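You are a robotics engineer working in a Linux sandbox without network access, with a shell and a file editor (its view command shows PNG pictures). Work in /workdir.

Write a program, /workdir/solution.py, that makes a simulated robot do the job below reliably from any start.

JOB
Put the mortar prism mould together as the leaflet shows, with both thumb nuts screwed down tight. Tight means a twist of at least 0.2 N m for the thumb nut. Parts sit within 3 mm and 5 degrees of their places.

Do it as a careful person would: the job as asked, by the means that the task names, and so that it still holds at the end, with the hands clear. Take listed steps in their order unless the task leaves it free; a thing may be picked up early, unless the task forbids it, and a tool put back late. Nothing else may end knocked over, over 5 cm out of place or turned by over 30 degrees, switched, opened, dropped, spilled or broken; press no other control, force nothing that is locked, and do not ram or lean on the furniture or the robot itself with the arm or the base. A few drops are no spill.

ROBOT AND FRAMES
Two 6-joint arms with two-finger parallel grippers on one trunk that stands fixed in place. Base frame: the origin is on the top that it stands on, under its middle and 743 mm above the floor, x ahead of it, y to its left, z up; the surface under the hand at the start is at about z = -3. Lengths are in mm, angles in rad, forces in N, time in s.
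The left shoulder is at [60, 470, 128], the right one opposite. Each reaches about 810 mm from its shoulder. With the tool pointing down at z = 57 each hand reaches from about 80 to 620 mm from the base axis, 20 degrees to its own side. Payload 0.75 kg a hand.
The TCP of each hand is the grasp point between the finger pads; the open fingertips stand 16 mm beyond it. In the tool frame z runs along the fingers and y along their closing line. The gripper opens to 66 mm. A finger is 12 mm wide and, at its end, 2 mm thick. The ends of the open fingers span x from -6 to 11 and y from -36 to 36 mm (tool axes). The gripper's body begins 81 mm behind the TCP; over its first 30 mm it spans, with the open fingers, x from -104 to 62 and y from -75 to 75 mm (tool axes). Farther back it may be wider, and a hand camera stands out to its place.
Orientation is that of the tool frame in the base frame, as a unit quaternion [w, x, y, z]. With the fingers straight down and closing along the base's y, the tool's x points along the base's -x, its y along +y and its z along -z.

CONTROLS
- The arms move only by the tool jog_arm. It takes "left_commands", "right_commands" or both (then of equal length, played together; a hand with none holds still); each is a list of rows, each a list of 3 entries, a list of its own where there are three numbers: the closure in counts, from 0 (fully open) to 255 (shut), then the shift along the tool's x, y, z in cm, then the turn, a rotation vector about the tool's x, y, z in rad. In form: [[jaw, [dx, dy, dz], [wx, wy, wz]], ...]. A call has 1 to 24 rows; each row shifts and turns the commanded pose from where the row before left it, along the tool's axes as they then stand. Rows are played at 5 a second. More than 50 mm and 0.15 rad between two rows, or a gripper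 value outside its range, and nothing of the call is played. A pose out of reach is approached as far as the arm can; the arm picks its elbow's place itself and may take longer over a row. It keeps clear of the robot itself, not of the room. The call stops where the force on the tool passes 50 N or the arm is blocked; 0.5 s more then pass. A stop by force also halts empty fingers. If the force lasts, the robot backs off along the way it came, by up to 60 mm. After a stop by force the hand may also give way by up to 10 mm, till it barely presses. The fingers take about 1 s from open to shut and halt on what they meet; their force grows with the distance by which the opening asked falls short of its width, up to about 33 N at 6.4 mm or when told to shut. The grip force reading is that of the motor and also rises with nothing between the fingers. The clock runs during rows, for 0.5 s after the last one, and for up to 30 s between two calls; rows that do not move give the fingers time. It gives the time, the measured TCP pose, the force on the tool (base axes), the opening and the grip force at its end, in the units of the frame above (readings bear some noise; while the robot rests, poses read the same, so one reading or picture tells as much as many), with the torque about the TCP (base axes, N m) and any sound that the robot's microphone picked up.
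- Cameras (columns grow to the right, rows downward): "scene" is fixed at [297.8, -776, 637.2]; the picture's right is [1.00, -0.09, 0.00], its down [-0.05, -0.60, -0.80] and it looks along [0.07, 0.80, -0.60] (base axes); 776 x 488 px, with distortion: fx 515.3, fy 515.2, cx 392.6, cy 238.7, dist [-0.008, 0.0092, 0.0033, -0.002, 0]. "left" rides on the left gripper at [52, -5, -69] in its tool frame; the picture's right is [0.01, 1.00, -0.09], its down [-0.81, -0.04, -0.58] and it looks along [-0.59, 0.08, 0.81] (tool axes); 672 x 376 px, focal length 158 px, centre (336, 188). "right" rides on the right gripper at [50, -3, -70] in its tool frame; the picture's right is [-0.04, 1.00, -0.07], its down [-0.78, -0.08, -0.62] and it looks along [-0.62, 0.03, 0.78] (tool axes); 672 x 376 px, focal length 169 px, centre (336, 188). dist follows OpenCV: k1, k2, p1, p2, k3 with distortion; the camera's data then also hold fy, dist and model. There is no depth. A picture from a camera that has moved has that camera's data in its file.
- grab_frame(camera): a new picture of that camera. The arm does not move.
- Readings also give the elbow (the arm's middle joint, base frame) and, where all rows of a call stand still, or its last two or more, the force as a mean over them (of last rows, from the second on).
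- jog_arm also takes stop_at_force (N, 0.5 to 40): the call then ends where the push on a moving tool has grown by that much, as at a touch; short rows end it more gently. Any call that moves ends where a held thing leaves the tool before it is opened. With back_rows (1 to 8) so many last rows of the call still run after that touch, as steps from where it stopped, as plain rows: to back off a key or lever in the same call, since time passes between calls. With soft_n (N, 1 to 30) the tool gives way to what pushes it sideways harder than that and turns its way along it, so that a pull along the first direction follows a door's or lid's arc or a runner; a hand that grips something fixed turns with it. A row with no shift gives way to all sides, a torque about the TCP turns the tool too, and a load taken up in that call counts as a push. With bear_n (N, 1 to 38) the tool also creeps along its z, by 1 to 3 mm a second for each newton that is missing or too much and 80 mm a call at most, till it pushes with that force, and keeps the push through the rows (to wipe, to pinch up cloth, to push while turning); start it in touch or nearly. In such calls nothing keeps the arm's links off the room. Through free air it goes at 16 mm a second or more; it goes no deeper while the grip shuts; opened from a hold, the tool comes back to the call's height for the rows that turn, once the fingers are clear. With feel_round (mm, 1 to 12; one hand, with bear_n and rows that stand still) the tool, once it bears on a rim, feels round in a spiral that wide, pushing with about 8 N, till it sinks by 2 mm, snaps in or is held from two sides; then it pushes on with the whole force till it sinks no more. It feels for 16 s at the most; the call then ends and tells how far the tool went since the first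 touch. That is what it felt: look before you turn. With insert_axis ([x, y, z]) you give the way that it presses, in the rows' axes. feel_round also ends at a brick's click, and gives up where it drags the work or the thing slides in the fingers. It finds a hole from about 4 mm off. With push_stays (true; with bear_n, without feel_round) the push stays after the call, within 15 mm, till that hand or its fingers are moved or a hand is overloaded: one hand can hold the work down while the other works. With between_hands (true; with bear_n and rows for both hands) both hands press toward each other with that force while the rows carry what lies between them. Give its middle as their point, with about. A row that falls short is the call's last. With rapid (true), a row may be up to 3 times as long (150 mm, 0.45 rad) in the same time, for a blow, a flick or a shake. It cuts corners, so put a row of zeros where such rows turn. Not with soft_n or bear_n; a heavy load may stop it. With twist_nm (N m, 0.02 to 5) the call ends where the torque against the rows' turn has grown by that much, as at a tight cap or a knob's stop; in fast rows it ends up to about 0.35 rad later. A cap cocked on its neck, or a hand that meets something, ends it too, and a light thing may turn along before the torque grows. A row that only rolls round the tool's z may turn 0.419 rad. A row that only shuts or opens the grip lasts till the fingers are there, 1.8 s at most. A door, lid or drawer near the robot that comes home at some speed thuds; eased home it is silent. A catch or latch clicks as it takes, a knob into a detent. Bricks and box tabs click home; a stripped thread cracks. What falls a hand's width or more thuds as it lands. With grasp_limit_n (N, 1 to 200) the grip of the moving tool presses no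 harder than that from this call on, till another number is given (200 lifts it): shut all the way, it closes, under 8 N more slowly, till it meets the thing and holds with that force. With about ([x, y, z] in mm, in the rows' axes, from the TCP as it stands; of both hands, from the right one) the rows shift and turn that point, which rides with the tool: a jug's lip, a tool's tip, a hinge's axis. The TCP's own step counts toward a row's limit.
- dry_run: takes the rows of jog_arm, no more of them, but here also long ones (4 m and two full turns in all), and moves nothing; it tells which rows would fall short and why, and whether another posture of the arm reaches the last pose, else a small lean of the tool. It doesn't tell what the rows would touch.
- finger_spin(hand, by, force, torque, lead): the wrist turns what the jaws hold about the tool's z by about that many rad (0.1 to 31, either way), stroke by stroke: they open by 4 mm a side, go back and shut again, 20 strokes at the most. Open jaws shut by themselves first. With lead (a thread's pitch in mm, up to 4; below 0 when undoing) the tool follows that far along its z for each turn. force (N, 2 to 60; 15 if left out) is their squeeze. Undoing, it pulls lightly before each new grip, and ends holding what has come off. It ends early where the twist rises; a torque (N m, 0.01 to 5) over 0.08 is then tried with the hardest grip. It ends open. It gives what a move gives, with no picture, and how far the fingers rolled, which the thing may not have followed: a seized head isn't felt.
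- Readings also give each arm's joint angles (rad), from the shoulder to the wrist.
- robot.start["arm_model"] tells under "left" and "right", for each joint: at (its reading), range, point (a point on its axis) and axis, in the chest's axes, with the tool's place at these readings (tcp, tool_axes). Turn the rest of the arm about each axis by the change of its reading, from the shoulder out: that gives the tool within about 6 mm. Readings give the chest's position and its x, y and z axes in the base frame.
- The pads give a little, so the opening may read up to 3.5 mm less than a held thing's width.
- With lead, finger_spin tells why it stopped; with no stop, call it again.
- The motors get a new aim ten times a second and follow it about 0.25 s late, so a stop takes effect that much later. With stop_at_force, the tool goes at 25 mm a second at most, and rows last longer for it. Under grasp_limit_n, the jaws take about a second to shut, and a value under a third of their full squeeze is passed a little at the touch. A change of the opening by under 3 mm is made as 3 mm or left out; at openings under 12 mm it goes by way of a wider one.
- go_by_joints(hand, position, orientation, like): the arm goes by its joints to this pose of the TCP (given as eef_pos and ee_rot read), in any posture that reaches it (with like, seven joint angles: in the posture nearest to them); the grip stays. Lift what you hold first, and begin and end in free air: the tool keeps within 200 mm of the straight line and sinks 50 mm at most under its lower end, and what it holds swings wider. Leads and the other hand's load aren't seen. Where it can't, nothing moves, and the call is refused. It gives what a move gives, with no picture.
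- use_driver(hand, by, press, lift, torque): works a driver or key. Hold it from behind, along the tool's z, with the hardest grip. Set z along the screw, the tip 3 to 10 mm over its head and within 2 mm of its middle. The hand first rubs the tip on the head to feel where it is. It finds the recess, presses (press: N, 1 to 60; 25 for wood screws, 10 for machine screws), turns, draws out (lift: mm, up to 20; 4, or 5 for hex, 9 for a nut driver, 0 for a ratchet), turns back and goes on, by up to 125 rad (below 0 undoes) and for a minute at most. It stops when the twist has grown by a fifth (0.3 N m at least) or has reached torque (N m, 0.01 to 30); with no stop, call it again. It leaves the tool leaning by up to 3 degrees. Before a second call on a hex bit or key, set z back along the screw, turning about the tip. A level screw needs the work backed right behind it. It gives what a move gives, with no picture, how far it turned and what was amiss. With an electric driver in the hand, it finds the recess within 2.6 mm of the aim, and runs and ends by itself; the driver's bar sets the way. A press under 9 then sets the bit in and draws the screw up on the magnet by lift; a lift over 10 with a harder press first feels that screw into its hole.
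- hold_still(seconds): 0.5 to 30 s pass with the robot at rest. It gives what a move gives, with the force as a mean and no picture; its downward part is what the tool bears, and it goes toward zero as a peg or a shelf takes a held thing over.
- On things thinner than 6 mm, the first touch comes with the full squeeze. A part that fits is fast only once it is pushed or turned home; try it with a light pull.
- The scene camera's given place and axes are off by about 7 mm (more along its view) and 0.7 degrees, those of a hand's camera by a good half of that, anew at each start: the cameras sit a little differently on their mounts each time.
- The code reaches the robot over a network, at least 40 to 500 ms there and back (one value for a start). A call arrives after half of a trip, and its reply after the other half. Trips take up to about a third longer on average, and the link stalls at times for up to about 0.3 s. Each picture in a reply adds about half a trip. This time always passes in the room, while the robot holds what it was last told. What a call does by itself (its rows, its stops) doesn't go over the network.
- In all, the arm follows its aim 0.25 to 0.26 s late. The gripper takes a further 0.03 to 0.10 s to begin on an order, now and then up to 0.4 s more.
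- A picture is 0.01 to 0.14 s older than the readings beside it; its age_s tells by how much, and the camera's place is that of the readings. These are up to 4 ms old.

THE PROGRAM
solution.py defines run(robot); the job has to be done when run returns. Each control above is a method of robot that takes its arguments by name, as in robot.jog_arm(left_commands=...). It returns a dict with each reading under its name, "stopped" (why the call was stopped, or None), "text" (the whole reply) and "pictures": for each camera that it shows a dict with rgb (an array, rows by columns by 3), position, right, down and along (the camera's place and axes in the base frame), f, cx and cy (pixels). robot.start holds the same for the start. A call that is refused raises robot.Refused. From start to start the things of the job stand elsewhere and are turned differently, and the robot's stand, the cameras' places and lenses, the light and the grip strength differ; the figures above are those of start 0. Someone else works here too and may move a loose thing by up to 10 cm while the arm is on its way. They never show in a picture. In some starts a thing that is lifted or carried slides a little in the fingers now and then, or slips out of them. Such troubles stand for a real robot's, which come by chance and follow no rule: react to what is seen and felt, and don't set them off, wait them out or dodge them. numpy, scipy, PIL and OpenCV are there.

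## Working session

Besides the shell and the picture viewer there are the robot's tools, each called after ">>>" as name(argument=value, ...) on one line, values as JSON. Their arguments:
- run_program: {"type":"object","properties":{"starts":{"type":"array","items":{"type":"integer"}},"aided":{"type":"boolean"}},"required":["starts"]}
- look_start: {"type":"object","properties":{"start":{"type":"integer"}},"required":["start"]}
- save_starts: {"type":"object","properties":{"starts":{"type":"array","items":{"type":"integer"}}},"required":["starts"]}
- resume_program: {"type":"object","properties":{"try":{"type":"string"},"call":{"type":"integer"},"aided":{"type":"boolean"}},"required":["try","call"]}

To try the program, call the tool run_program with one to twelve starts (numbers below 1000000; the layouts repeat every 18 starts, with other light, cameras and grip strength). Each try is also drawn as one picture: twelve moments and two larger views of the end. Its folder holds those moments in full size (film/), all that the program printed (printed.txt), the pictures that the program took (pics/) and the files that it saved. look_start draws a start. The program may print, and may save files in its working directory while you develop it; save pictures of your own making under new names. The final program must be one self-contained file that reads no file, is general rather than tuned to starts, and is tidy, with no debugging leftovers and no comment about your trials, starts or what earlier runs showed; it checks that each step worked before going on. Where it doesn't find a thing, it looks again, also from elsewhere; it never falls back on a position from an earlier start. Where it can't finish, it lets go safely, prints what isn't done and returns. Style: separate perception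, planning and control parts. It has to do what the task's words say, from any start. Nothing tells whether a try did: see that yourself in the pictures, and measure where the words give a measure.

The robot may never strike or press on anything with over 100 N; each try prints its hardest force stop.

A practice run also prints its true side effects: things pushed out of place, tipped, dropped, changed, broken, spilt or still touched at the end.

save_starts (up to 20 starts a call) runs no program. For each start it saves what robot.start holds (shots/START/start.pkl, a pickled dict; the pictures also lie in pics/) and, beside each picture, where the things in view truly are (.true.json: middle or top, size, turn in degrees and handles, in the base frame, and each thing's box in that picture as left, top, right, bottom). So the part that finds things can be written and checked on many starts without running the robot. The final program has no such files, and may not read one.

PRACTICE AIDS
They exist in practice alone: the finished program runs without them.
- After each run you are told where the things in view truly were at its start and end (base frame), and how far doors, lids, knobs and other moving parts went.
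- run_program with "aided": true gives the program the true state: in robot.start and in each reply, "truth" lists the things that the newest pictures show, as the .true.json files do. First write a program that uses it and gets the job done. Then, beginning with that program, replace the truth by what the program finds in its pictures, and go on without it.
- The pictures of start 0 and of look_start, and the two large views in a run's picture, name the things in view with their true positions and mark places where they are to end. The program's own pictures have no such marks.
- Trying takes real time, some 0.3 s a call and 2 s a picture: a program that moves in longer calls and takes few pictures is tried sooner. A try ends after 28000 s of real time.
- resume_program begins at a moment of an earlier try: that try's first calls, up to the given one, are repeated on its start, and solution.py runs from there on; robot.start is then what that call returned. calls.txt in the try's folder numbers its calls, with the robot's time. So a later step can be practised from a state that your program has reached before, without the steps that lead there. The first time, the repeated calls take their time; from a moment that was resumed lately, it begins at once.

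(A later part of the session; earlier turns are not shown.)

```bash
cd /workdir/dev; cat src/70_job*; cat devhooks.py devrun.py brief.sh
```

```text
# ======================================================================================
# The job
# ======================================================================================

MOST_TROUBLES = 25
TIGHT = 0.26         # N m beyond the wrist's friction


class Job:
    def __init__(self, robot):
        self.robot = robot  # DEV
        self.arms = {side: Arm(robot, side) for side in ("left", "right")}
        self.scene = Scene()
        self.planner = Planner(self.scene, {side: arm.model for side, arm in self.arms.items()})
        self.arm = self.arms["left"]         # the one at work
        self.move = None                     # by which it holds its load
        self.misses = 0                      # how often that load didn't go in
        self.finger_sightings = []

    # ---- getting about

    def travel(self, arm, joints):
        for posture in self.planner.path(arm.model, arm.joints(), joints, arm.opening(), arm.load):
            arm.swing(posture)
            say('       swung', arm.side, posture, fmt(six(arm.tool())))  # DEV

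    def park(self, arm):
        joints = arm.model.solve(shift(290, math.copysign(540, arm.model.shoulder[1]), 210) @ down())
        if joint_distance(arm.joints(), joints) > 40:
            self.travel(arm, joints)

    def use(self, side):
        """Get the other arm out of the way of this one."""
        for arm in self.arms.values():
            if arm.side != side:
                self.park(arm)
        self.arm = self.arms[side]
        return self.arm

    def over(self, tool):
        return shift(z=self.planner.headroom(self.arm.model, tool)) @ tool

    def hover(self, tool):
        self.arm.model.forget_drift()
        self.travel(self.arm, self.arm.model.joints_for(self.over(tool)))

    def rise(self, carefully):
        top = self.over(self.arm.tool())
        self.arm.lift(carefully)
        self.arm.slide(top)

    # ---- looking

    def picture_of(self, target, height, yaw):
        """A picture of a place by the arm at work, in a list that is empty if it can't get there."""
        joints = self.planner.viewpoint(self.arm.model, np.array(target, float), height, yaw)
        if joints is None:
            return []
        if not self.arm.load:
            self.arm.choose_opening(FULL_OPENING)
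        self.travel(self.arm, joints)
        return [self.arm.picture()]

    def views_of(self, target, height, yaws):
        """Look at a place with the arm that holds something, or else the nearer one."""
        if not self.arm.load and abs(target[1]) > 40:
            self.use("left" if target[1] > 0 else "right")
        return [self.arm.view_of(picture) for yaw in yaws for picture in self.picture_of(target, height, yaw)]

    def survey(self, variation):
        """Look over the whole bench with both hands; find the arms' errors and all things."""
        scene, pictures = self.scene, defaultdict(list)
        for (side, sign), (x, y, height, yaw) in itertools.product((("left", 1), ("right", -1)), SURVEY):
            pictures[self.use(side)] += self.picture_of((x, sign * y, 0), height + 30 * abs(variation), sign * yaw + variation / 2)
        self.finger_sightings = self.finger_sightings or [fit_mount(arm.model, pictures[arm], arm.opening()) for arm in pictures]
        views = [arm.view_of(picture) for arm in pictures for picture in pictures[arm]]
        scene.establish(views, self.finger_sightings)
        self.hunt(views, np.mean([part.middle() for part in scene.parts if not part.held] or [(300, 0, 0)], 0))

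    def hunt(self, views, about):
        """Look for missing parts from ever more places, till all are found."""
        scene = self.scene
        for radius in (200, 300, 450, 800):
            if not scene.missing() or scene.base not in scene.parts:
                return
            for yaws in ((-1.5, 0.1), (0.8, -0.8), (-0.1, 1.5)):
                views += self.views_of(scene.least_seen(views, about), 210, yaws)
            self.search(views, about, radius)
        if scene.missing():
            scene.parts = [part for part in scene.parts if part.held]
            raise Trouble("a part isn't to be found")

    def search(self, views, about, radius):
        scene = self.scene
        scene.review(views)
        if scene.base in scene.parts and scene.missing():
            for names, tumbled in (((PLATE, DIVIDER), False), ((PLATE, DIVIDER), True), ((NUT,), True)):
                scene.search(views, names, tumbled, partial(near_on_bench, about, radius))
            scene.review(views)
        for view in views[-4:]: note('around', view, scene)  # DEV

    def look_around(self, about, height=225):
        """Bring what is known up to date round a place."""
        about = np.r_[about[:2], 10]
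        views = self.views_of(about, height, (-2.3, -0.8, 0.4, 1.9))
        self.search(views, about, 220)
        self.hunt(views, about)

    def see_load(self):
        """Look how the load lies in the hand now."""
        view, part = self.arm.look(), self.arm.load
        part.place(self.arm.model, part.pose(), IN_HAND)
        mark = self.scene.refit([view], part)
        note('load', view, self.scene, '%.2f' % mark, fmt(part.error.value), self.arm.opening())  # DEV
        return view

    def take_bearings(self, views):
        """Find how the hand stands to the mould."""
        base = self.scene.base
        base.place(base.parent, base.local(), PLAY[BASE])
        mark = self.scene.refit(views, base)
        note('bearings', views[-1], self.scene, '%.2f' % mark, fmt(base.error.value), fmt(self.arm.model.drift.value))  # DEV
        if mark < 0.3:
            raise Trouble("the base isn't where it was")

    # ---- handling

    def reach(self, move):
        """Bring the open fingers round a part, looking at it on the way."""
        arm, part, views = self.use(move.side), move.part, []
        arm.choose_opening(approach_opening(part))
        self.hover(part.pose() @ move.grasp)
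        for height, across, within in ((34, 3.0, 4.0), (0, 0.9, 1.5)):
            views.append(arm.look())
            if part.fitted:
                self.take_bearings(views)
            mark = self.scene.refit(views, part)
            note('pick', views[-1], self.scene, '%.2f' % mark, fmt(part.error.value), fmt(arm.model.drift.value))  # DEV
            if mark < SEEN:
                raise Trouble(f"the {part.name} isn't where it was")
            if arm.settle(shift(z=height) @ part.pose() @ move.grasp, across=across, within=within) > 7:
                raise Trouble(f"the fingers don't get down to the {part.name}")

    def grip(self, part):
        self.arm.set_opening(0)
        if abs(self.arm.opening() - GRIP_WIDTH[part.name] * part.size) > 3.5:
            raise Trouble(f"the fingers missed the {part.name}")

    def pick(self, move):
        self.reach(move)
        self.grip(move.part)
        say('   closed', self.arm.opening(), GRIP_WIDTH[move.part.name] * move.part.size, fmt(difference(move.part.pose() @ move.grasp, self.arm.tool())))  # DEV
        move.part.place(self.arm.model, inverse(move.grasp), IN_HAND)
        self.arm.load, self.move, self.misses = move.part, move, 0
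        self.rise(16 if move.part.name == DIVIDER else 8)
        self.see_load()

    def put(self, place):
        """Lower the load into a place, and keep hold of it."""
        arm, part = self.arm, self.arm.load
        self.hover(place_pose(place) @ inverse(part.pose()))
        home = 10.0 if not place.entry or part.name == NUT else 3.2
        for heights in ((22, 8), (8,)):
            views = []
            for height in heights:
                arm.settle(shift(z=place.entry + height) @ place_pose(place), part.pose(), across=2.0, within=0.3 * height)
                views.append(self.see_load())
                if place.parent is self.scene.base:
                    self.take_bearings(views)
            left = arm.insert(place_pose(place), part.pose(), place.entry, home)
            say('   inserted', left)  # DEV
            if left < home:
                return
            arm.lift(place.entry + 6 - left, part.pose())
        self.misses += 1
        raise Trouble(f"the {part.name} doesn't go into its place")

    def release(self, place):
        """Count the load as standing in a place from now on."""
        part, self.arm.load = self.arm.load, None
        height = (self.arm.tool() @ part.pose() - place_pose(place))[2, 3] * (part.name == NUT and place.entry > 0)
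        part.place(place.parent, shift(z=height) @ place.local, FLAT)
        self.scene.register(part)

    def let_go(self, part):
        """Open the fingers, rise, and see that the part stays where it is."""
        scene, seat = self.scene, part.seat
        self.arm.set_opening(approach_opening(part))
        self.rise(6)
        view = self.arm.look()
        if part.fitted:
            part.place(part.parent, part.local(), SEATED)
            self.take_bearings([view])
        mark = agreement([view], part, scene.parts) if part.fitted else scene.refit([view], part)
        say('   left %.2f' % mark, fmt(part.error.value), truth_of(self, part))  # DEV
        scene.register(part)
        if mark < SEEN or part.seat != seat:
            raise Trouble(f"the {part.name} didn't stay where it was put")

    def screw(self, nut):
        """Turn the nut between the fingers down its stud, stroke by stroke, till a fresh grip can't turn it on."""
        arm, seat = self.arm, seats(self.scene.base, NUT)[nut.seat]
        start, end = self.planner.stroke(arm.model, arm.joints(), nut)
        attitude = pose(arm.model.tool(np.r_[arm.joints()[:5], start])[:3, :3])
        say('   stroke', start, end, 'tilt %.1f' % (180 - lean(attitude) / DEG))  # DEV
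        frictions, unseen, stalls = [], math.inf, 0
        for turned in np.arange(0, 12 * 2 * math.pi, end - start):
            arm.set_opening(approach_opening(nut) - 5)
            frictions.append(arm.roll(start))
            if unseen > 4:
                self.take_bearings([arm.look()])
                unseen = 0.0
                say('     height %.1f' % height_over(nut, seat), truth_of(self, nut))  # DEV
            height = np.clip(height_over(nut, seat), 0, 8)
            head = carry(place_pose(seat), (0, 0, height + nut.size * (NUT_TOP + HEAD_BOTTOM) / 2))
            arm.settle(shift(*head) @ attitude, shift(z=9 - 0.7 * height), across=0.7)
            self.grip(nut)
            if turned < 10:
                arm.bear_down()
            for angle in np.linspace(start, end, 1 + math.ceil((end - start) / 3))[1:]:
                torque = arm.roll(angle, twist_nm=TIGHT) - np.median(frictions)
                say('     turn %.1f torque %.2f' % (turned + arm.joints()[5] - start, torque), arm.reading[arm.side + '_eef_pos'], arm.reading[arm.side + '_ft_force'], arm.opening())  # DEV
                if torque > TIGHT or arm.reading["stopped"]:
                    break
            stalls = (stalls + 1 + (torque > TIGHT)) * (torque > TIGHT / 2 or bool(arm.reading["stopped"]))
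            unseen += end - start
            if stalls >= 4:
                nut.tight = True
                return
        raise Trouble("the thumb nut doesn't get tight")

    # ---- the order of the work

    def fetch(self, name):
        """Pick up that loose part of this name which has the easiest way to a seat."""
        planner, goals = self.planner, self.scene.free_seats(name)
        _, moves = min((planner.route(part, planner.holds(part, Place(part.parent, part.local(), 0)), goals)
                        for part in self.scene.loose(name)), key=lambda route: route[0])
        if not moves:
            raise Trouble(f"no hand can bring a {name} to its place")
        say('ROUTE', name, self.robot.n, moves[0].part.middle(), [(m.side, m.kind, place_pose(m.place)[:3, 3].round()) for m in moves])  # DEV
        self.pick(moves[0])

    def deliver(self, direct=True):
        """Take the load to its seat, or to a stop on the way there."""
        side, kind, part, grasp, _ = self.move
        slip = part.pose() @ grasp
        direct = direct and self.misses < 2 and norm(slip[:3, 3]) < 18 and norm(rotation_vector(slip)) < 15 * DEG
        _, moves = self.planner.route(part, {(side, kind): (0.0, grasp)}, self.scene.free_seats(part.name), direct)
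        if not moves:
            raise Trouble(f"there is no place for the {part.name}")
        say('DELIVER', part.name, self.robot.n, [(m.side, m.kind, place_pose(m.place)[:3, 3].round()) for m in moves])  # DEV
        self.put(moves[0].place)
        self.release(moves[0].place)
        if part.name == NUT and part.fitted:
            self.screw(part)
        self.let_go(part)

    def tighten(self, nut):
        holds = self.planner.holds(nut, Place(nut.parent, nut.local(), STUD_TOP))
        if not holds:
            raise Trouble("no hand can reach the thumb nut")
        key = min(holds, key=lambda key: holds[key][0])
        self.reach(Move(*key, nut, holds[key][1], None))
        self.screw(nut)
        self.let_go(nut)

    def slack_nuts(self):
        return [nut for nut in self.scene.named(NUT) if nut.fitted and not nut.tight]

    def undone(self):
        """The parts that aren't yet as the leaflet shows, in its order."""
        return [name for name, count in KIT.items()
                for _ in range(count - sum(part.fitted and (part.tight or name != NUT) for part in self.scene.named(name)))]

    def step(self):
        if self.arm.load:
            self.deliver()
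        elif self.undone()[0] == NUT and self.slack_nuts():
            self.tighten(self.slack_nuts()[0])
        else:
            self.fetch(self.undone()[0])

    def back_off(self):
        """After trouble, get the hand clear. Gives the place where it was."""
        arm, place = self.arm, self.arm.tool()[:3, 3]
        load, arm.load = arm.load, None
        arm.play([arm.joints() + arm.idle_lead] * 5)
        if load and abs(arm.opening() - GRIP_WIDTH[load.name] * load.size) < 4:
            arm.load = load
        elif load:
            self.scene.parts.remove(load)
        if not arm.load:
            arm.set_opening(max(arm.opening() + 10 * (arm.jaw == 255), 25))
        if place[2] < 110:
            self.rise(6)
        return place

    def work(self):
        """Go on step by step, and look again after each trouble. Tells whether the job is done."""
        troubles, shaken = 0, False
        for _ in range(200):
            try:
                if shaken and self.scene.base in self.scene.parts:
                    self.look_around(self.back_off())
                shaken = False
                save(self, 'step')  # DEV
                if self.scene.base not in self.scene.parts:
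                    self.survey(math.sin(2.0 * troubles))
                    report(self)  # DEV
                elif self.undone():
                    self.step()
                else:
                    self.look_around(self.scene.base.middle(), 250)
                    if not self.undone():
                        return True
            except Trouble as trouble:
                print(f"Trouble: {trouble}.")
                say('TROUBLE', self.robot.n, trouble); report(self)  # DEV
                troubles, shaken = troubles + 1, True
                if troubles > MOST_TROUBLES:
                    break
        return False

    def stand_back(self):
        """Set down what is still held, and take both hands away."""
        steps = [self.back_off] + [partial(self.deliver, False)] * bool(self.arm.load)
        for step in steps + [partial(self.park, arm) for arm in self.arms.values()]:
            try:
                step()
            except Trouble as trouble:
                print(f"Trouble: {trouble}.")


def run(robot):
    job = Job(robot)
    done = job.work()
    job.stand_back()
    print("The mould is put together." if done else "Not done: " + ", ".join(job.undone() or ["the last check"]) + ".")
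# ---- development only ----
import pickle, time, builtins
np.set_printoptions(suppress=True, linewidth=200, precision=2)
_out = open('out.txt', 'w')
def say(*a):
    builtins.print(*a, file=_out, flush=True)
def fmt(six):
    return '[' + ' '.join('%.1f' % v for v in six[:3]) + ' | ' + ' '.join('%.2f' % (v / DEG) for v in six[3:]) + ']'
def six(T): return np.r_[T[:3, 3], rotation_vector(T)]
def draw(view, parts, name=None, z=2):
    im = cv2.resize(np.ascontiguousarray(view.rgb[:, :, ::-1]).astype(np.uint8), None, fx=z, fy=z, interpolation=cv2.INTER_CUBIC)
    for part in parts:
        if part.held and part.parent is not view.model: continue
        _, px, n, tr = view.visible_edges(part, parts)
        if not len(px): continue
        o, c = view.find_edges(px, n, 2.5, part.shape.brass)
        for u, ok in zip(px, (abs(o) < .8) & (c > .3)):
            cv2.circle(im, tuple((((u + .5) * z - .5) * 16).round().astype(int)), 12, (0, 255, 0) if ok else (0, 0, 255), -1, cv2.LINE_AA, 4)
    if name: cv2.imwrite(name + '.jpg', im, [cv2.IMWRITE_JPEG_QUALITY, 90])
    return im
class Spy:
    def __init__(s, robot): s._r = robot; s.start = robot.start; s.Refused = robot.Refused; s.n = 0; s.log = []; s.t = 0; s.last = robot.start
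    def __getattr__(s, name):
        def call(**k):
            r = getattr(s._r, name)(**k); s.n += 1; s.last = r; s.t = r.get('t', s.t); s.log.append((name, k, r))
            extra = [l for l in r['text'].split('\n') if not l.startswith(('left_', 'right_', 'chest', 't:', 'taken', 'right joints', 'left joints', 'truth'))]
            if r['stopped'] or extra: say('   #%d' % s.n, name, r['stopped'], extra)
            return r
        return call
    def dump(s): pickle.dump((s.start, s.log), open('log.pkl', 'wb'))
_count = itertools.count()
def note(tag, view, scene, *a):
    n = next(_count); say('  [%03d]' % n, tag, *a); draw(view, scene.parts, 'v%03d_%s' % (n, tag))
def _truth(job):
    if 'truth' not in job.robot.start: return []
    return job.robot.grab_frame(camera='scene').get('truth', [])
def truth_of(job, part):
    T = [t for t in job.robot.last.get('truth', []) if t['name'].endswith(part.name)]
    if not T: return ''
    t = min(T, key=lambda t: norm(part.middle() - t['centre'])); return (t['centre'], t['yaw'], t['tilt'])
def report(job):
    for t in _truth(job):
        ps = [p for p in job.scene.parts if t['name'].endswith(p.name) and not p.held]
        d = min([norm(carry(p.matrix(), {BASE: (0, 0, 2), PLATE: (-8.6, 0, 20)}.get(p.name, p.shape.middle)) - t['centre']) for p in ps] + [999])
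        if d > 11 and t['name'] != 'leaflet': say('   truth differs %.0f' % d, t['name'], t['centre'], t['yaw'], t['tilt'])
class _P(pickle.Pickler):
    def persistent_id(s, o):
        if isinstance(o, type) and globals().get(o.__name__) is o and o.__module__ == Job.__module__: return o.__name__
        if isinstance(o, Spy): return 'robot'
        if isinstance(o, Shape):
            for k, v in SHAPES.items():
                if v is o: return 'shape:' + k
def save(job, tag):
    fs = job.finger_sightings; job.finger_sightings = []
    with open('job_%04d.pkl' % job.robot.n, 'wb') as f: _P(f).dump(job)
    job.finger_sightings = fs; say('SAVED', job.robot.n, 't=%.0f' % job.robot.t, 'real %.0f' % (time.time() - _t0))
def restore(path, robot):
    class U(pickle.Unpickler):
        def persistent_load(s, k): return robot if k == 'robot' else SHAPES[k[6:]] if k.startswith('shape:') else globals()[k]
    return U(open(path, 'rb')).load()
_t0 = time.time(); RESUME = None; MOST_TROUBLES = 6
def run(robot):
    robot = Spy(robot)
    try:
        job = restore(RESUME, robot) if RESUME else Job(robot)
        if RESUME: robot.n = int(RESUME[-8:-4])
        done = job.work(); job.stand_back()
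        say('END', done, job.undone(), robot.n, robot.t, 'real %.0f' % (time.time() - _t0)); print('END', done, job.undone())
    except Exception:
        import traceback; say(traceback.format_exc()); raise
    finally: robot.dump()
#!/bin/bash
# brief.sh RUN [pattern]
grep -E "${2:-ROUTE|TROUBLE|inserted|closed|   left |END|differs|Error|height|stopped|sound|heard}" /workdir/runs/$1/out.txt | cut -c1-${3:-170}
```

```bash
cd /workdir/dev; ls ../runs | tail -12; ./brief.sh 017_start2 "stroke|height|turn |TROUBLE|stopped" 150 | head -90
```

```text
013_start26
013_start27
013_start28
013_start29
014_start2
014_start7
015_start2
015_start7
016_start2
016_start7
017_start2
017_start7
   stroke -2.85433 2.85433 tilt 1.3
     height 7.5 ([166.0, 19.0, 46.0], -82.0, 0)
     turn 2.8 torque 0.04 [165.3, 16.1, 67.7] [-3.8, 9.2, 8.3] 25.6
     turn 5.7 torque 0.01 [167.1, 11.4, 66.2] [-0.3, 2.5, 2.8] 25.6
     height 6.4 ([166.0, 19.0, 45.0], -47.0, 0)
     turn 8.5 torque 0.06 [165.7, 14.4, 68.0] [0.0, 0.2, 6.1] 25.7
     turn 11.4 torque 0.01 [166.3, 13.0, 67.3] [-0.6, 1.3, 4.1] 25.7
     height 5.2 ([166.0, 19.0, 44.0], -13.0, 0)
     turn 14.3 torque 0.05 [165.6, 15.1, 67.3] [-0.6, 3.6, 1.0] 25.6
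     turn 17.1 torque 0.03 [166.8, 12.3, 67.2] [-1.2, 3.0, -0.3] 25.6
     height 4.3 ([166.0, 19.0, 43.0], 21.0, 0)
     turn 20.0 torque 0.04 [165.8, 14.6, 66.7] [0.2, 0.5, 0.7] 25.7
     turn 22.8 torque 0.00 [166.6, 12.9, 66.5] [-0.9, 3.2, -0.3] 25.7
     height 3.2 ([166.0, 19.0, 42.0], 55.0, 0)
     turn 25.7 torque 0.06 [165.5, 15.6, 66.3] [-1.7, 4.5, 1.5] 25.6
     turn 28.5 torque 0.00 [167.0, 12.2, 65.8] [-2.4, 8.2, 0.4] 25.6
     height 2.2 ([166.0, 19.0, 41.0], 89.0, 0)
     turn 31.4 torque 0.02 [165.7, 15.2, 66.6] [0.6, 0.8, 3.4] 25.7
     turn 34.2 torque -0.00 [166.9, 12.8, 65.8] [-1.5, 5.0, -0.3] 25.7
     height 1.1 ([166.0, 19.0, 40.0], 124.0, 0)
   #316 jog_arm stopped in row 8 (left hand): the torque grew by the amount asked; the commanded pose is now the measured one ['stopped in row 8 (left
     turn 36.2 torque -0.29 [165.9, 13.9, 65.6] [-0.6, 2.6, 1.3] 25.7
     height 0.8 ([166.0, 19.0, 39.0], 34.0, 0)
   #335 jog_arm stopped in row 3 (left hand): the torque grew by the amount asked; the commanded pose is now the measured one ['stopped in row 3 (left
     turn 40.3 torque -0.27 [165.3, 12.5, 66.5] [2.1, -5.1, 2.2] 25.6
     height 0.8 ([166.0, 19.0, 39.0], 36.0, 0)
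   #342 jog_arm stopped in row 3 (left hand): the torque grew by the amount asked; the commanded pose is now the measured one ['stopped in row 3 (left
     turn 46.0 torque -0.36 [166.3, 14.7, 66.6] [0.2, 0.3, 0.7] 25.6
     height 0.7 ([166.0, 19.0, 39.0], 33.0, 0)
   #353 jog_arm stopped in row 3 (left hand): the torque grew by the amount asked; the commanded pose is now the measured one ['stopped in row 3 (left
     turn 51.7 torque -0.23 [165.4, 12.6, 66.3] [-0.3, -2.0, 0.6] 25.6
   stroke -2.85433 2.85433 tilt 0.5
     height 6.8 ([383.0, 49.0, 46.0], 87.0, 0)
     turn 2.8 torque 0.04 [382.3, 46.5, 67.5] [-2.5, 3.6, 5.3] 25.6
     turn 5.7 torque 0.06 [385.7, 43.6, 67.0] [1.5, -1.6, 0.4] 25.6
     height 5.9 ([383.0, 49.0, 45.0], 121.0, 0)
     turn 8.5 torque 0.05 [383.2, 45.5, 70.0] [2.0, -1.7, 5.3] 25.6
     turn 11.4 torque 0.02 [384.7, 44.3, 69.3] [5.9, -8.4, 6.7] 25.6
     height 5.1 ([383.0, 49.0, 44.0], 155.0, 0)
     turn 14.3 torque -0.01 [382.9, 45.9, 66.5] [0.9, -1.3, 0.6] 25.6
     turn 17.1 torque -0.01 [385.1, 43.7, 65.9] [2.8, -2.9, 0.7] 25.6
     height 3.7 ([383.0, 49.0, 43.0], -172.0, 0)
     turn 20.0 torque 0.05 [384.1, 44.5, 65.1] [1.4, -1.7, -0.5] 25.6
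     turn 22.8 torque 0.02 [383.6, 44.9, 64.6] [6.5, -8.1, 0.3] 25.6
     height 2.6 ([383.0, 49.0, 42.0], -138.0, 0)
     turn 25.7 torque 0.03 [383.5, 45.0, 67.1] [0.6, -1.2, -0.2] 25.7
     turn 28.5 torque 0.01 [384.2, 44.4, 66.4] [3.1, -3.1, 1.5] 25.7
     height 1.8 ([383.0, 49.0, 41.0], -104.0, 0)
     turn 31.4 torque 0.06 [383.1, 45.6, 66.4] [3.1, -3.7, 3.1] 25.6
     turn 34.2 torque 0.04 [384.7, 43.9, 65.9] [-1.8, 0.6, 0.0] 25.6
     height 0.8 ([383.0, 49.0, 40.0], -70.0, 0)
   #598 jog_arm stopped in row 8 (left hand): the torque grew by the amount asked; the commanded pose is now the measured one ['stopped in row 8 (left
     turn 36.4 torque -0.42 [382.7, 44.8, 67.3] [-3.8, 5.3, 0.6] 25.6
     height 0.5 ([383.0, 49.0, 39.0], -158.0, 0)
   #618 jog_arm stopped in row 3 (left hand): the torque grew by the amount asked; the commanded pose is now the measured one ['stopped in row 3 (left
     turn 40.4 torque -0.65 [384.2, 45.5, 68.6] [-4.6, 8.3, 0.1] 25.9
     height 0.5 ([383.0, 49.0, 39.0], -171.0, 0)
   #630 jog_arm stopped in row 3 (left hand): the torque grew by the amount asked; the commanded pose is now the measured one ['stopped in row 3 (left
     turn 45.8 torque -0.66 [384.7, 39.9, 65.2] [3.1, -1.7, 0.3] 25.4
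     height 0.4 ([383.0, 49.0, 39.0], -171.0, 0)
   #640 jog_arm stopped in row 2 (left hand): the torque grew by the amount asked; the commanded pose is now the measured one ['stopped in row 2 (left
     turn 51.5 torque -0.26 [384.1, 43.9, 68.1] [1.7, -2.3, -0.2] 25.6
TROUBLE 848 the divider doesn't go into its place
TROUBLE 949 the divider doesn't go into its place
TROUBLE 1088 the divider doesn't go into its place
TROUBLE 1195 the divider doesn't go into its place
TROUBLE 1350 the divider doesn't go into its place
TROUBLE 1409 the divider didn't stay where it was put
TROUBLE 1530 the divider doesn't go into its place
```

```bash
cd /workdir/dev; cat ../runs/017_start2/printed.txt | tail -30; ls ../runs/017_start2 | grep -v jpg | head -40; cat lib.py; cat mv.py
```

```text
Trouble: the divider doesn't go into its place.
Trouble: the divider doesn't go into its place.
Trouble: the divider doesn't go into its place.
Trouble: the divider doesn't go into its place.
Trouble: the divider doesn't go into its place.
Trouble: the divider didn't stay where it was put.
Trouble: the divider doesn't go into its place.
Trouble: there is no place for the divider.
END False ['divider', 'divider', 'divider', 'divider']
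calls.txt
film
film.png
job_0000.pkl
job_0045.pkl
job_0063.pkl
job_0094.pkl
job_0114.pkl
job_0144.pkl
job_0166.pkl
job_0194.pkl
job_0212.pkl
job_0360.pkl
job_0382.pkl
job_0413.pkl
job_0434.pkl
job_0459.pkl
job_0476.pkl
job_0647.pkl
job_0667.pkl
job_0740.pkl
job_0760.pkl
job_0863.pkl
job_0964.pkl
job_0990.pkl
job_1010.pkl
job_1102.pkl
job_1210.pkl
job_1241.pkl
job_1264.pkl
job_1366.pkl
job_1426.pkl
job_1447.pkl
log.pkl
out.txt
pics
printed.txt
solution.py
import glob, pickle, sys, os
_src = ''.join(open(f).read() for f in sorted(glob.glob('/workdir/dev/src/*.py')))
exec(compile(_src, '/tmp/_lib.py', 'exec')); open('/tmp/_lib.py', 'w').write(_src)
np.set_printoptions(suppress=True, linewidth=220, precision=1)
_h = open('/workdir/dev/devhooks.py').read().replace("open('out.txt', 'w')", "sys.stdout"); exec(_h)
def load(run): return pickle.load(open('/workdir/runs/' + run + '/log.pkl', 'rb'))
class Replay:
    Refused = KeyError
    def __init__(s, run): s.start, s.log = load(run); s.n = 0; s.last = s.start
    def __getattr__(s, name):
        def call(**k):
            if name == 'grab_frame':
                while s.log[s.n][0] != name: s.n += 1
            elif s.log[s.n][0] != name: return s.last
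            s.last = s.log[s.n][2]; s.n += 1; return s.last
        return call
def restore(run, n, robot=None):
    class U(pickle.Unpickler):
        def persistent_load(s, k): return robot if k == 'robot' else SHAPES[k[6:]] if k.startswith('shape:') else globals()[k]
    return U(open('/workdir/runs/%s/job_%04d.pkl' % (run, n), 'rb')).load()
import sys,glob,cv2,numpy as np
R='/workdir/runs/'+sys.argv[1]+'/'
ims=[cv2.imread(glob.glob(R+'v%03d*'%int(i))[0]) for i in sys.argv[2:]]
if len(ims)>1:
    ims+=[ims[0]*0]*(len(ims)%2); im=cv2.resize(np.vstack([np.hstack(ims[i:i+2]) for i in range(0,len(ims),2)]),None,fx=.7,fy=.7,interpolation=cv2.INTER_AREA)
else: im=ims[0]
cv2.imwrite('/tmp/a.png',im)
```

```bash
cd /workdir/runs; for r in 01[0-2]_* 014* 015* 016* 017*; do [ -f $r/out.txt ] && grep -E " load |ROUTE" $r/out.txt | awk -v r=$r '/ROUTE/{name=$2" "$3} / load /{s=$0; gsub(/[\[\]|]/," ",s); split(s,a," "); if (a[4]^2+a[6]^2>4 || a[8]^2>4) print r, name, $0}'; done | cut -c1-130 | head -70; cat /workdir/dev/div0.py
```

```text
011_start7 end plate   [008] load 0.76 [-3.3 0.0 8.4 | 0.93 -2.50 0.10] 10.2
011_start7 thumb nut   [014] load 0.75 [-2.2 0.1 -0.4 | -0.17 3.26 -0.08] 24.8
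011_start7 thumb nut   [020] load 0.78 [-2.4 0.1 4.3 | 0.35 -0.16 0.00] 24.6
011_start7 thumb nut   [023] load 0.80 [-2.4 0.0 2.1 | -0.29 1.89 -0.00] 24.6
011_start7 thumb nut   [027] load 0.80 [-1.3 0.1 -4.1 | -0.13 -7.21 0.10] 24.4
011_start7 thumb nut   [033] load 0.78 [-3.3 -0.1 1.6 | 0.43 1.34 -0.00] 24.6
011_start7 thumb nut   [036] load 0.80 [-1.6 0.0 0.2 | -0.49 2.51 0.02] 24.0
011_start9 end plate   [005] load 0.85 [-0.8 -0.1 4.1 | -0.60 0.98 -0.13] 11.8
016_start2 thumb nut   [034] load 0.81 [-2.2 0.0 3.3 | 0.18 -1.86 -0.35] 25.7
016_start2 thumb nut   [035] load 0.79 [-0.9 -0.1 2.2 | -0.07 1.55 0.24] 25.7
016_start2 thumb nut   [039] load 0.72 [-2.2 -0.0 -0.2 | 0.65 1.62 -0.01] 25.7
016_start2 end plate   [050] load 0.78 [-2.8 0.1 -0.8 | 0.60 -1.33 0.12] 10.6
016_start7 end plate   [010] load 0.82 [4.5 -0.1 0.4 | -0.84 1.06 -0.01] 10.2
016_start7 thumb nut   [019] load 0.73 [-0.7 0.0 -0.0 | -0.49 2.64 -0.71] 24.8
016_start7 thumb nut   [025] load 0.59 [-2.0 -0.0 1.7 | -1.50 2.15 0.03] 24.8
016_start7 thumb nut   [026] load 0.59 [0.9 -0.2 -0.5 | 0.76 -2.84 0.05] 24.8
016_start7 thumb nut   [028] load 0.77 [1.5 -0.0 -1.4 | -0.01 -0.88 0.00] 24.8
016_start7 thumb nut   [055] load 0.81 [-5.2 -0.1 -1.1 | 0.58 -3.32 -0.83] 24.8
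017_start2 thumb nut   [042] load 0.55 [-1.6 0.2 1.8 | -0.20 -2.03 0.10] 25.7
017_start2 thumb nut   [046] load 0.63 [-1.9 -0.0 -1.7 | -0.60 -1.13 -0.78] 25.6
017_start2 thumb nut   [051] load 0.71 [-1.9 -0.1 1.4 | 0.10 1.19 -0.00] 25.6
017_start2 divider 647   [069] load 0.77 [2.8 0.1 3.2 | 0.10 -5.59 -0.02] 9.5
017_start2 divider 647   [074] load 0.60 [-1.2 0.0 -0.5 | 0.16 -16.91 -0.30] 9.5
017_start2 divider 740   [079] load 0.80 [3.6 0.1 3.8 | -0.02 -5.82 -0.05] 9.5
017_start2 divider 740   [084] load 0.50 [1.6 -0.3 2.2 | -0.10 -5.11 -0.19] 9.5
017_start2 divider 740   [090] load 0.69 [0.3 0.1 -11.8 | 0.14 -15.08 -0.08] 9.5
017_start2 divider 740   [094] load 0.58 [-2.8 -0.1 -3.1 | -0.51 5.27 0.63] 9.5
017_start2 divider 740   [100] load 0.54 [-0.9 0.0 -1.2 | 0.20 4.30 -0.29] 9.5
017_start2 divider 990   [104] load 0.75 [3.5 0.1 -2.1 | -0.04 0.71 0.20] 9.5
017_start2 divider 990   [105] load 0.62 [2.6 -0.1 -0.0 | -0.09 -1.05 0.01] 9.5
017_start2 divider 990   [107] load 0.66 [2.3 0.1 -0.2 | 0.08 -0.84 -0.08] 9.5
017_start2 divider 990   [109] load 0.57 [4.3 -0.0 -8.1 | 0.17 -11.90 -0.59] 9.5
017_start2 divider 990   [115] load 0.65 [0.7 -0.1 -0.4 | -0.21 -17.06 -0.17] 9.5
017_start2 divider 990   [117] load 0.64 [-6.2 0.1 -2.1 | 0.45 2.39 0.07] 9.5
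017_start2 divider 990   [119] load 0.54 [-3.1 -0.0 -2.1 | -0.69 5.26 0.86] 9.5
017_start2 divider 990   [125] load 0.77 [-5.8 -0.0 3.5 | -0.03 13.72 -0.31] 9.5
017_start2 divider 990   [126] load 0.64 [2.9 0.1 0.3 | 0.27 -1.02 -0.16] 9.5
017_start2 divider 1241   [129] load 0.36 [0.3 -0.4 -4.6 | -0.33 9.33 -0.14] 9.5
017_start2 divider 1241   [130] load 0.50 [-0.7 0.4 6.3 | 0.70 7.79 -0.47] 9.5
017_start2 divider 1241   [132] load 0.55 [2.2 0.0 4.6 | -0.02 5.86 -0.07] 9.5
017_start2 divider 1241   [134] load 0.72 [-0.7 -0.1 -1.5 | -0.21 -19.33 0.68] 9.5
017_start2 divider 1241   [140] load 0.59 [1.8 0.1 -2.0 | 0.07 6.40 -0.18] 9.5
017_start2 divider 1241   [142] load 0.64 [0.8 0.1 1.8 | 0.13 2.07 -0.15] 9.5
017_start2 divider 1426   [151] load 0.61 [0.3 0.0 -5.1 | 0.08 1.42 -0.52] 9.5
017_start2 divider 1426   [154] load 0.55 [0.8 -0.2 -2.4 | -0.35 -3.45 0.28] 9.5
017_start2 divider 1426   [156] load 0.59 [0.6 0.1 -0.7 | 0.11 8.79 -0.18] 9.5
017_start7 thumb nut   [033] load 0.47 [7.7 -0.1 2.9 | 0.03 4.91 -0.00] 25.6
017_start7 thumb nut   [040] load 0.74 [-0.1 0.0 -2.4 | 0.22 2.04 -0.00] 24.6
exec(open('lib.py').read())
st,log=load('017_start2')
job=restore('017_start2',667); m=job.arms['left'].model
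for a,b in ((660,680),(755,775),(1005,1025)):
  for i in range(a,b):
    n,k,r=log[i]
    if n=='grab_frame' and k['camera']=='left':
        v=View(m,r['pictures']['left'],9.5)
        t=max([t for t in r['truth'] if 'divider' in t['name']],key=lambda t:t['centre'][2])
        T=v.tool(); print(i,t['centre'],t['tilt'],t.get('size'),'tool',T[:3,3],'tooltilt %.1f'%(180-lean(T)/DEG),'in hand',carry(inverse(T),np.array(t['centre'])-(0,0,4)))
        part=job.arms['left'].load
        part.place(m,inverse(job.move.grasp),IN_HAND)
        pts,px,nn,tr=v.visible_edges(part); o,c=v.find_edges(px,nn,3)
        e=px+nn*o[:,None]; L=pts[:,1]<-4.7; R=pts[:,1]>4.7; top=pts[:,2]>39
        n_=min((L&top).sum(),(R&top).sum())
        w=np.abs(e[L&top][-n_:,0]-e[R&top][-n_:,0]); w0=np.abs(px[L&top][-n_:,0]-px[R&top][-n_:,0])
        print('   w0',w0[::3],'\n   dw',(w-w0)[::3],'end',o[~L&~R])
```

```bash
cd /workdir/dev; python3 mv.py 017_start2 67 68 69 71; grep -n -E "^\s+\[0(6[6-9]|7[0-8])\]|ROUTE divider 647|closed" ../runs/017_start2/out.txt | sed -n 5,24p | cut -c1-170; OMP_NUM_THREADS=1 python3 div0.py | cut -c1-200 | head -24
```

```text
391:   closed 25.7 26.62371469441394 [3.1 -3.6 7.4 | -0.50 -0.56 -0.07]
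455:   closed 25.6 26.62371469441394 [2.6 -0.3 3.1 | 0.45 -0.59 0.04]
501:   closed 25.6 26.62371469441394 [-1.0 -0.8 -1.0 | 0.11 0.16 -0.19]
655:  [066] bearings 0.78 [-0.0 -0.6 -0.0 | 0.00 -0.01 -0.04] [-0.3 -0.1 -0.3 | -0.33 0.03 0.05]
658:ROUTE divider 647 [277.68 337.26  19.5 ] [('left', (0, 10), array([262., 104.,   5.]))]
660:  [067] pick 0.76 [-1.3 1.0 0.1 | 0.00 -0.04 0.10] [-0.2 -0.1 0.8 | 0.01 0.12 0.00]
665:  [068] pick 0.69 [-1.5 1.1 0.1 | -0.00 -0.06 -0.17] [-0.2 -0.1 0.7 | -0.01 0.20 -0.01]
669:   closed 9.5 9.466209669124957 [2.6 -0.8 0.4 | 0.26 0.41 0.24]
675:  [069] load 0.77 [2.8 0.1 3.2 | 0.10 -5.59 -0.02] 9.5
681:  [070] load 0.72 [-0.6 -0.0 1.2 | -0.01 -0.92 0.06] 9.5
682:  [071] bearings 0.78 [0.4 1.6 0.0 | 0.00 0.00 0.06] [0.3 -0.9 0.6 | 0.18 -0.11 0.09]
686:  [072] load 0.76 [1.1 0.0 -0.5 | 0.01 0.00 -0.05] 9.5
687:  [073] bearings 0.73 [0.0 0.8 0.0 | 0.00 0.00 0.03] [-0.0 -0.4 0.5 | 0.15 -0.07 0.03]
741:  [074] load 0.60 [-1.2 0.0 -0.5 | 0.16 -16.91 -0.30] 9.5
742:  [075] bearings 0.75 [0.1 0.2 0.0 | 0.01 0.00 0.04] [-0.1 -0.1 0.8 | 0.21 -0.07 0.07]
799:  [076] bearings 0.83 [0.9 -0.0 -0.0 | 0.00 0.00 0.14] [0.4 0.1 0.4 | 0.15 -0.14 0.19]
804:  [077] pick 0.75 [-1.2 0.9 0.1 | 0.02 -0.04 -0.01] [-0.2 -0.1 0.8 | 0.06 0.11 0.01]
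809:  [078] pick 0.68 [-1.2 1.2 0.1 | -0.00 -0.06 -0.15] [-0.2 -0.1 0.7 | -0.11 0.14 -0.03]
814:   closed 9.5 9.466209669124957 [0.7 -0.3 0.7 | -0.06 0.10 0.16]
1204:   closed 9.5 9.466209669124957 [0.0 -0.9 -0.7 | -0.05 0.09 -0.34]
666 [277.0, 341.0, 98.0] 1 [163.0, 10.0, 40.0] tool [275.35 340.28 104.23] tooltilt 9.6 in hand [-3.35  0.72  9.81]
   w0 [13.89 14.59 15.37 16.24 17.21 18.31 22.63 24.56 26.85 29.62] 
   dw [-0.01  0.35  0.37 -0.3  -0.2   0.38  0.29 -1.27 -3.44  0.78] end [2.35 2.64 2.67 2.69 2.64 2.61 2.51]
670 [268.0, 106.0, 97.0] 7 [163.0, 10.0, 40.0] tool [267.39 104.93 102.11] tooltilt 15.9 in hand [-3.23  0.89  8.56]
   w0 [13.89 14.59 15.37 16.24 17.21 18.31 22.63 24.56 26.85 29.62] 
   dw [-0.15  0.11  0.41 -0.25  0.68  0.43 -3.47 -3.63 -0.85  0.91] end [2.41 2.62 2.63 2.66 2.6  2.58 2.47]
674 [270.0, 110.0, 80.0] 7 [163.0, 10.0, 40.0] tool [268.42 108.56  85.04] tooltilt 16.2 in hand [-4.21  1.11  8.2 ]
   w0 [13.89 14.59 15.37 16.24 17.21 18.31 22.63 24.56 26.85 29.62] 
   dw [-0.55  0.24  0.74  0.76  0.13  0.45 -3.44 -3.75 -0.93 -1.23] end [2.47 2.66 2.65 2.68 2.61 2.56 2.42]
759 [280.0, 294.0, 99.0] 0 [163.0, 10.0, 40.0] tool [280.71 292.84 104.62] tooltilt 10.0 in hand [-1.01  1.19  9.59]
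   w0 [13.89 14.59 15.37 16.24 17.21 18.31 22.63 24.56 26.85 29.62] 
   dw [-0.03  0.32  0.35 -0.16  0.51  0.25  0.46  1.   -1.3   0.83] end [1.73 1.77 1.66 1.65 1.58 1.52 1.51]
766 [268.0, 59.0, 93.0] 6 [163.0, 10.0, 40.0] tool [261.67  56.71  97.52] tooltilt 16.2 in hand [ 3.94 -1.36 10.03]
   w0 [13.89 14.59 15.37 16.24 17.21 18.31 22.63 24.56 26.85 29.62] 
   dw [ 0.16  0.37  0.29 -1.14  0.79  0.45  0.28 -1.59  0.8   1.31] end [2.03 2.06 2.37 0.73 1.47 1.64 1.61]
769 [267.0, 58.0, 82.0] 7 [163.0, 10.0, 40.0] tool [260.    55.79  86.1 ] tooltilt 16.7 in hand [ 4.59 -1.24  9.84]
   w0 [13.89 14.59 15.37 16.24 17.21 18.31 22.63 24.56 26.85 29.62] 
   dw [ 0.19  0.35  0.57 -0.53  0.88  0.44  0.21 -1.6   0.8   1.31] end [1.78 1.81 1.74 1.72 1.64 1.58 1.49]
1009 [279.0, 250.0, 98.0] 4 [163.0, 10.0, 40.0] tool [280.82 248.69  97.14] tooltilt 5.9 in hand [1.5  1.54 3.2 ]
   w0 [13.89 14.59 15.37 16.24 17.21 18.31 22.63 24.56 26.85 29.62] 
   dw [-0.32 -0.83  0.5   0.78  0.88  1.55  1.36 -0.61  0.12  0.73] end [-0.28 -0.09 -0.16 -0.22 -0.33 -0.38 -0.43]
1014 [271.0, 58.0, 97.0] 4 [163.0, 10.0, 40.0] tool [263.53  55.68  95.48] tooltilt 9.3 in hand [ 7.21 -1.24  3.71]
   w0 [13.89 14.59 15.37 16.24 17.21 18.31 22.63 24.56 26.85 29.62] 
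   dw [-0.81  0.77  0.55  0.09  0.94 -3.65  0.5   1.66  0.1   0.19] end [-0.19 -0.06 -0.16 -0.15 -0.22 -0.3  -0.57]
```

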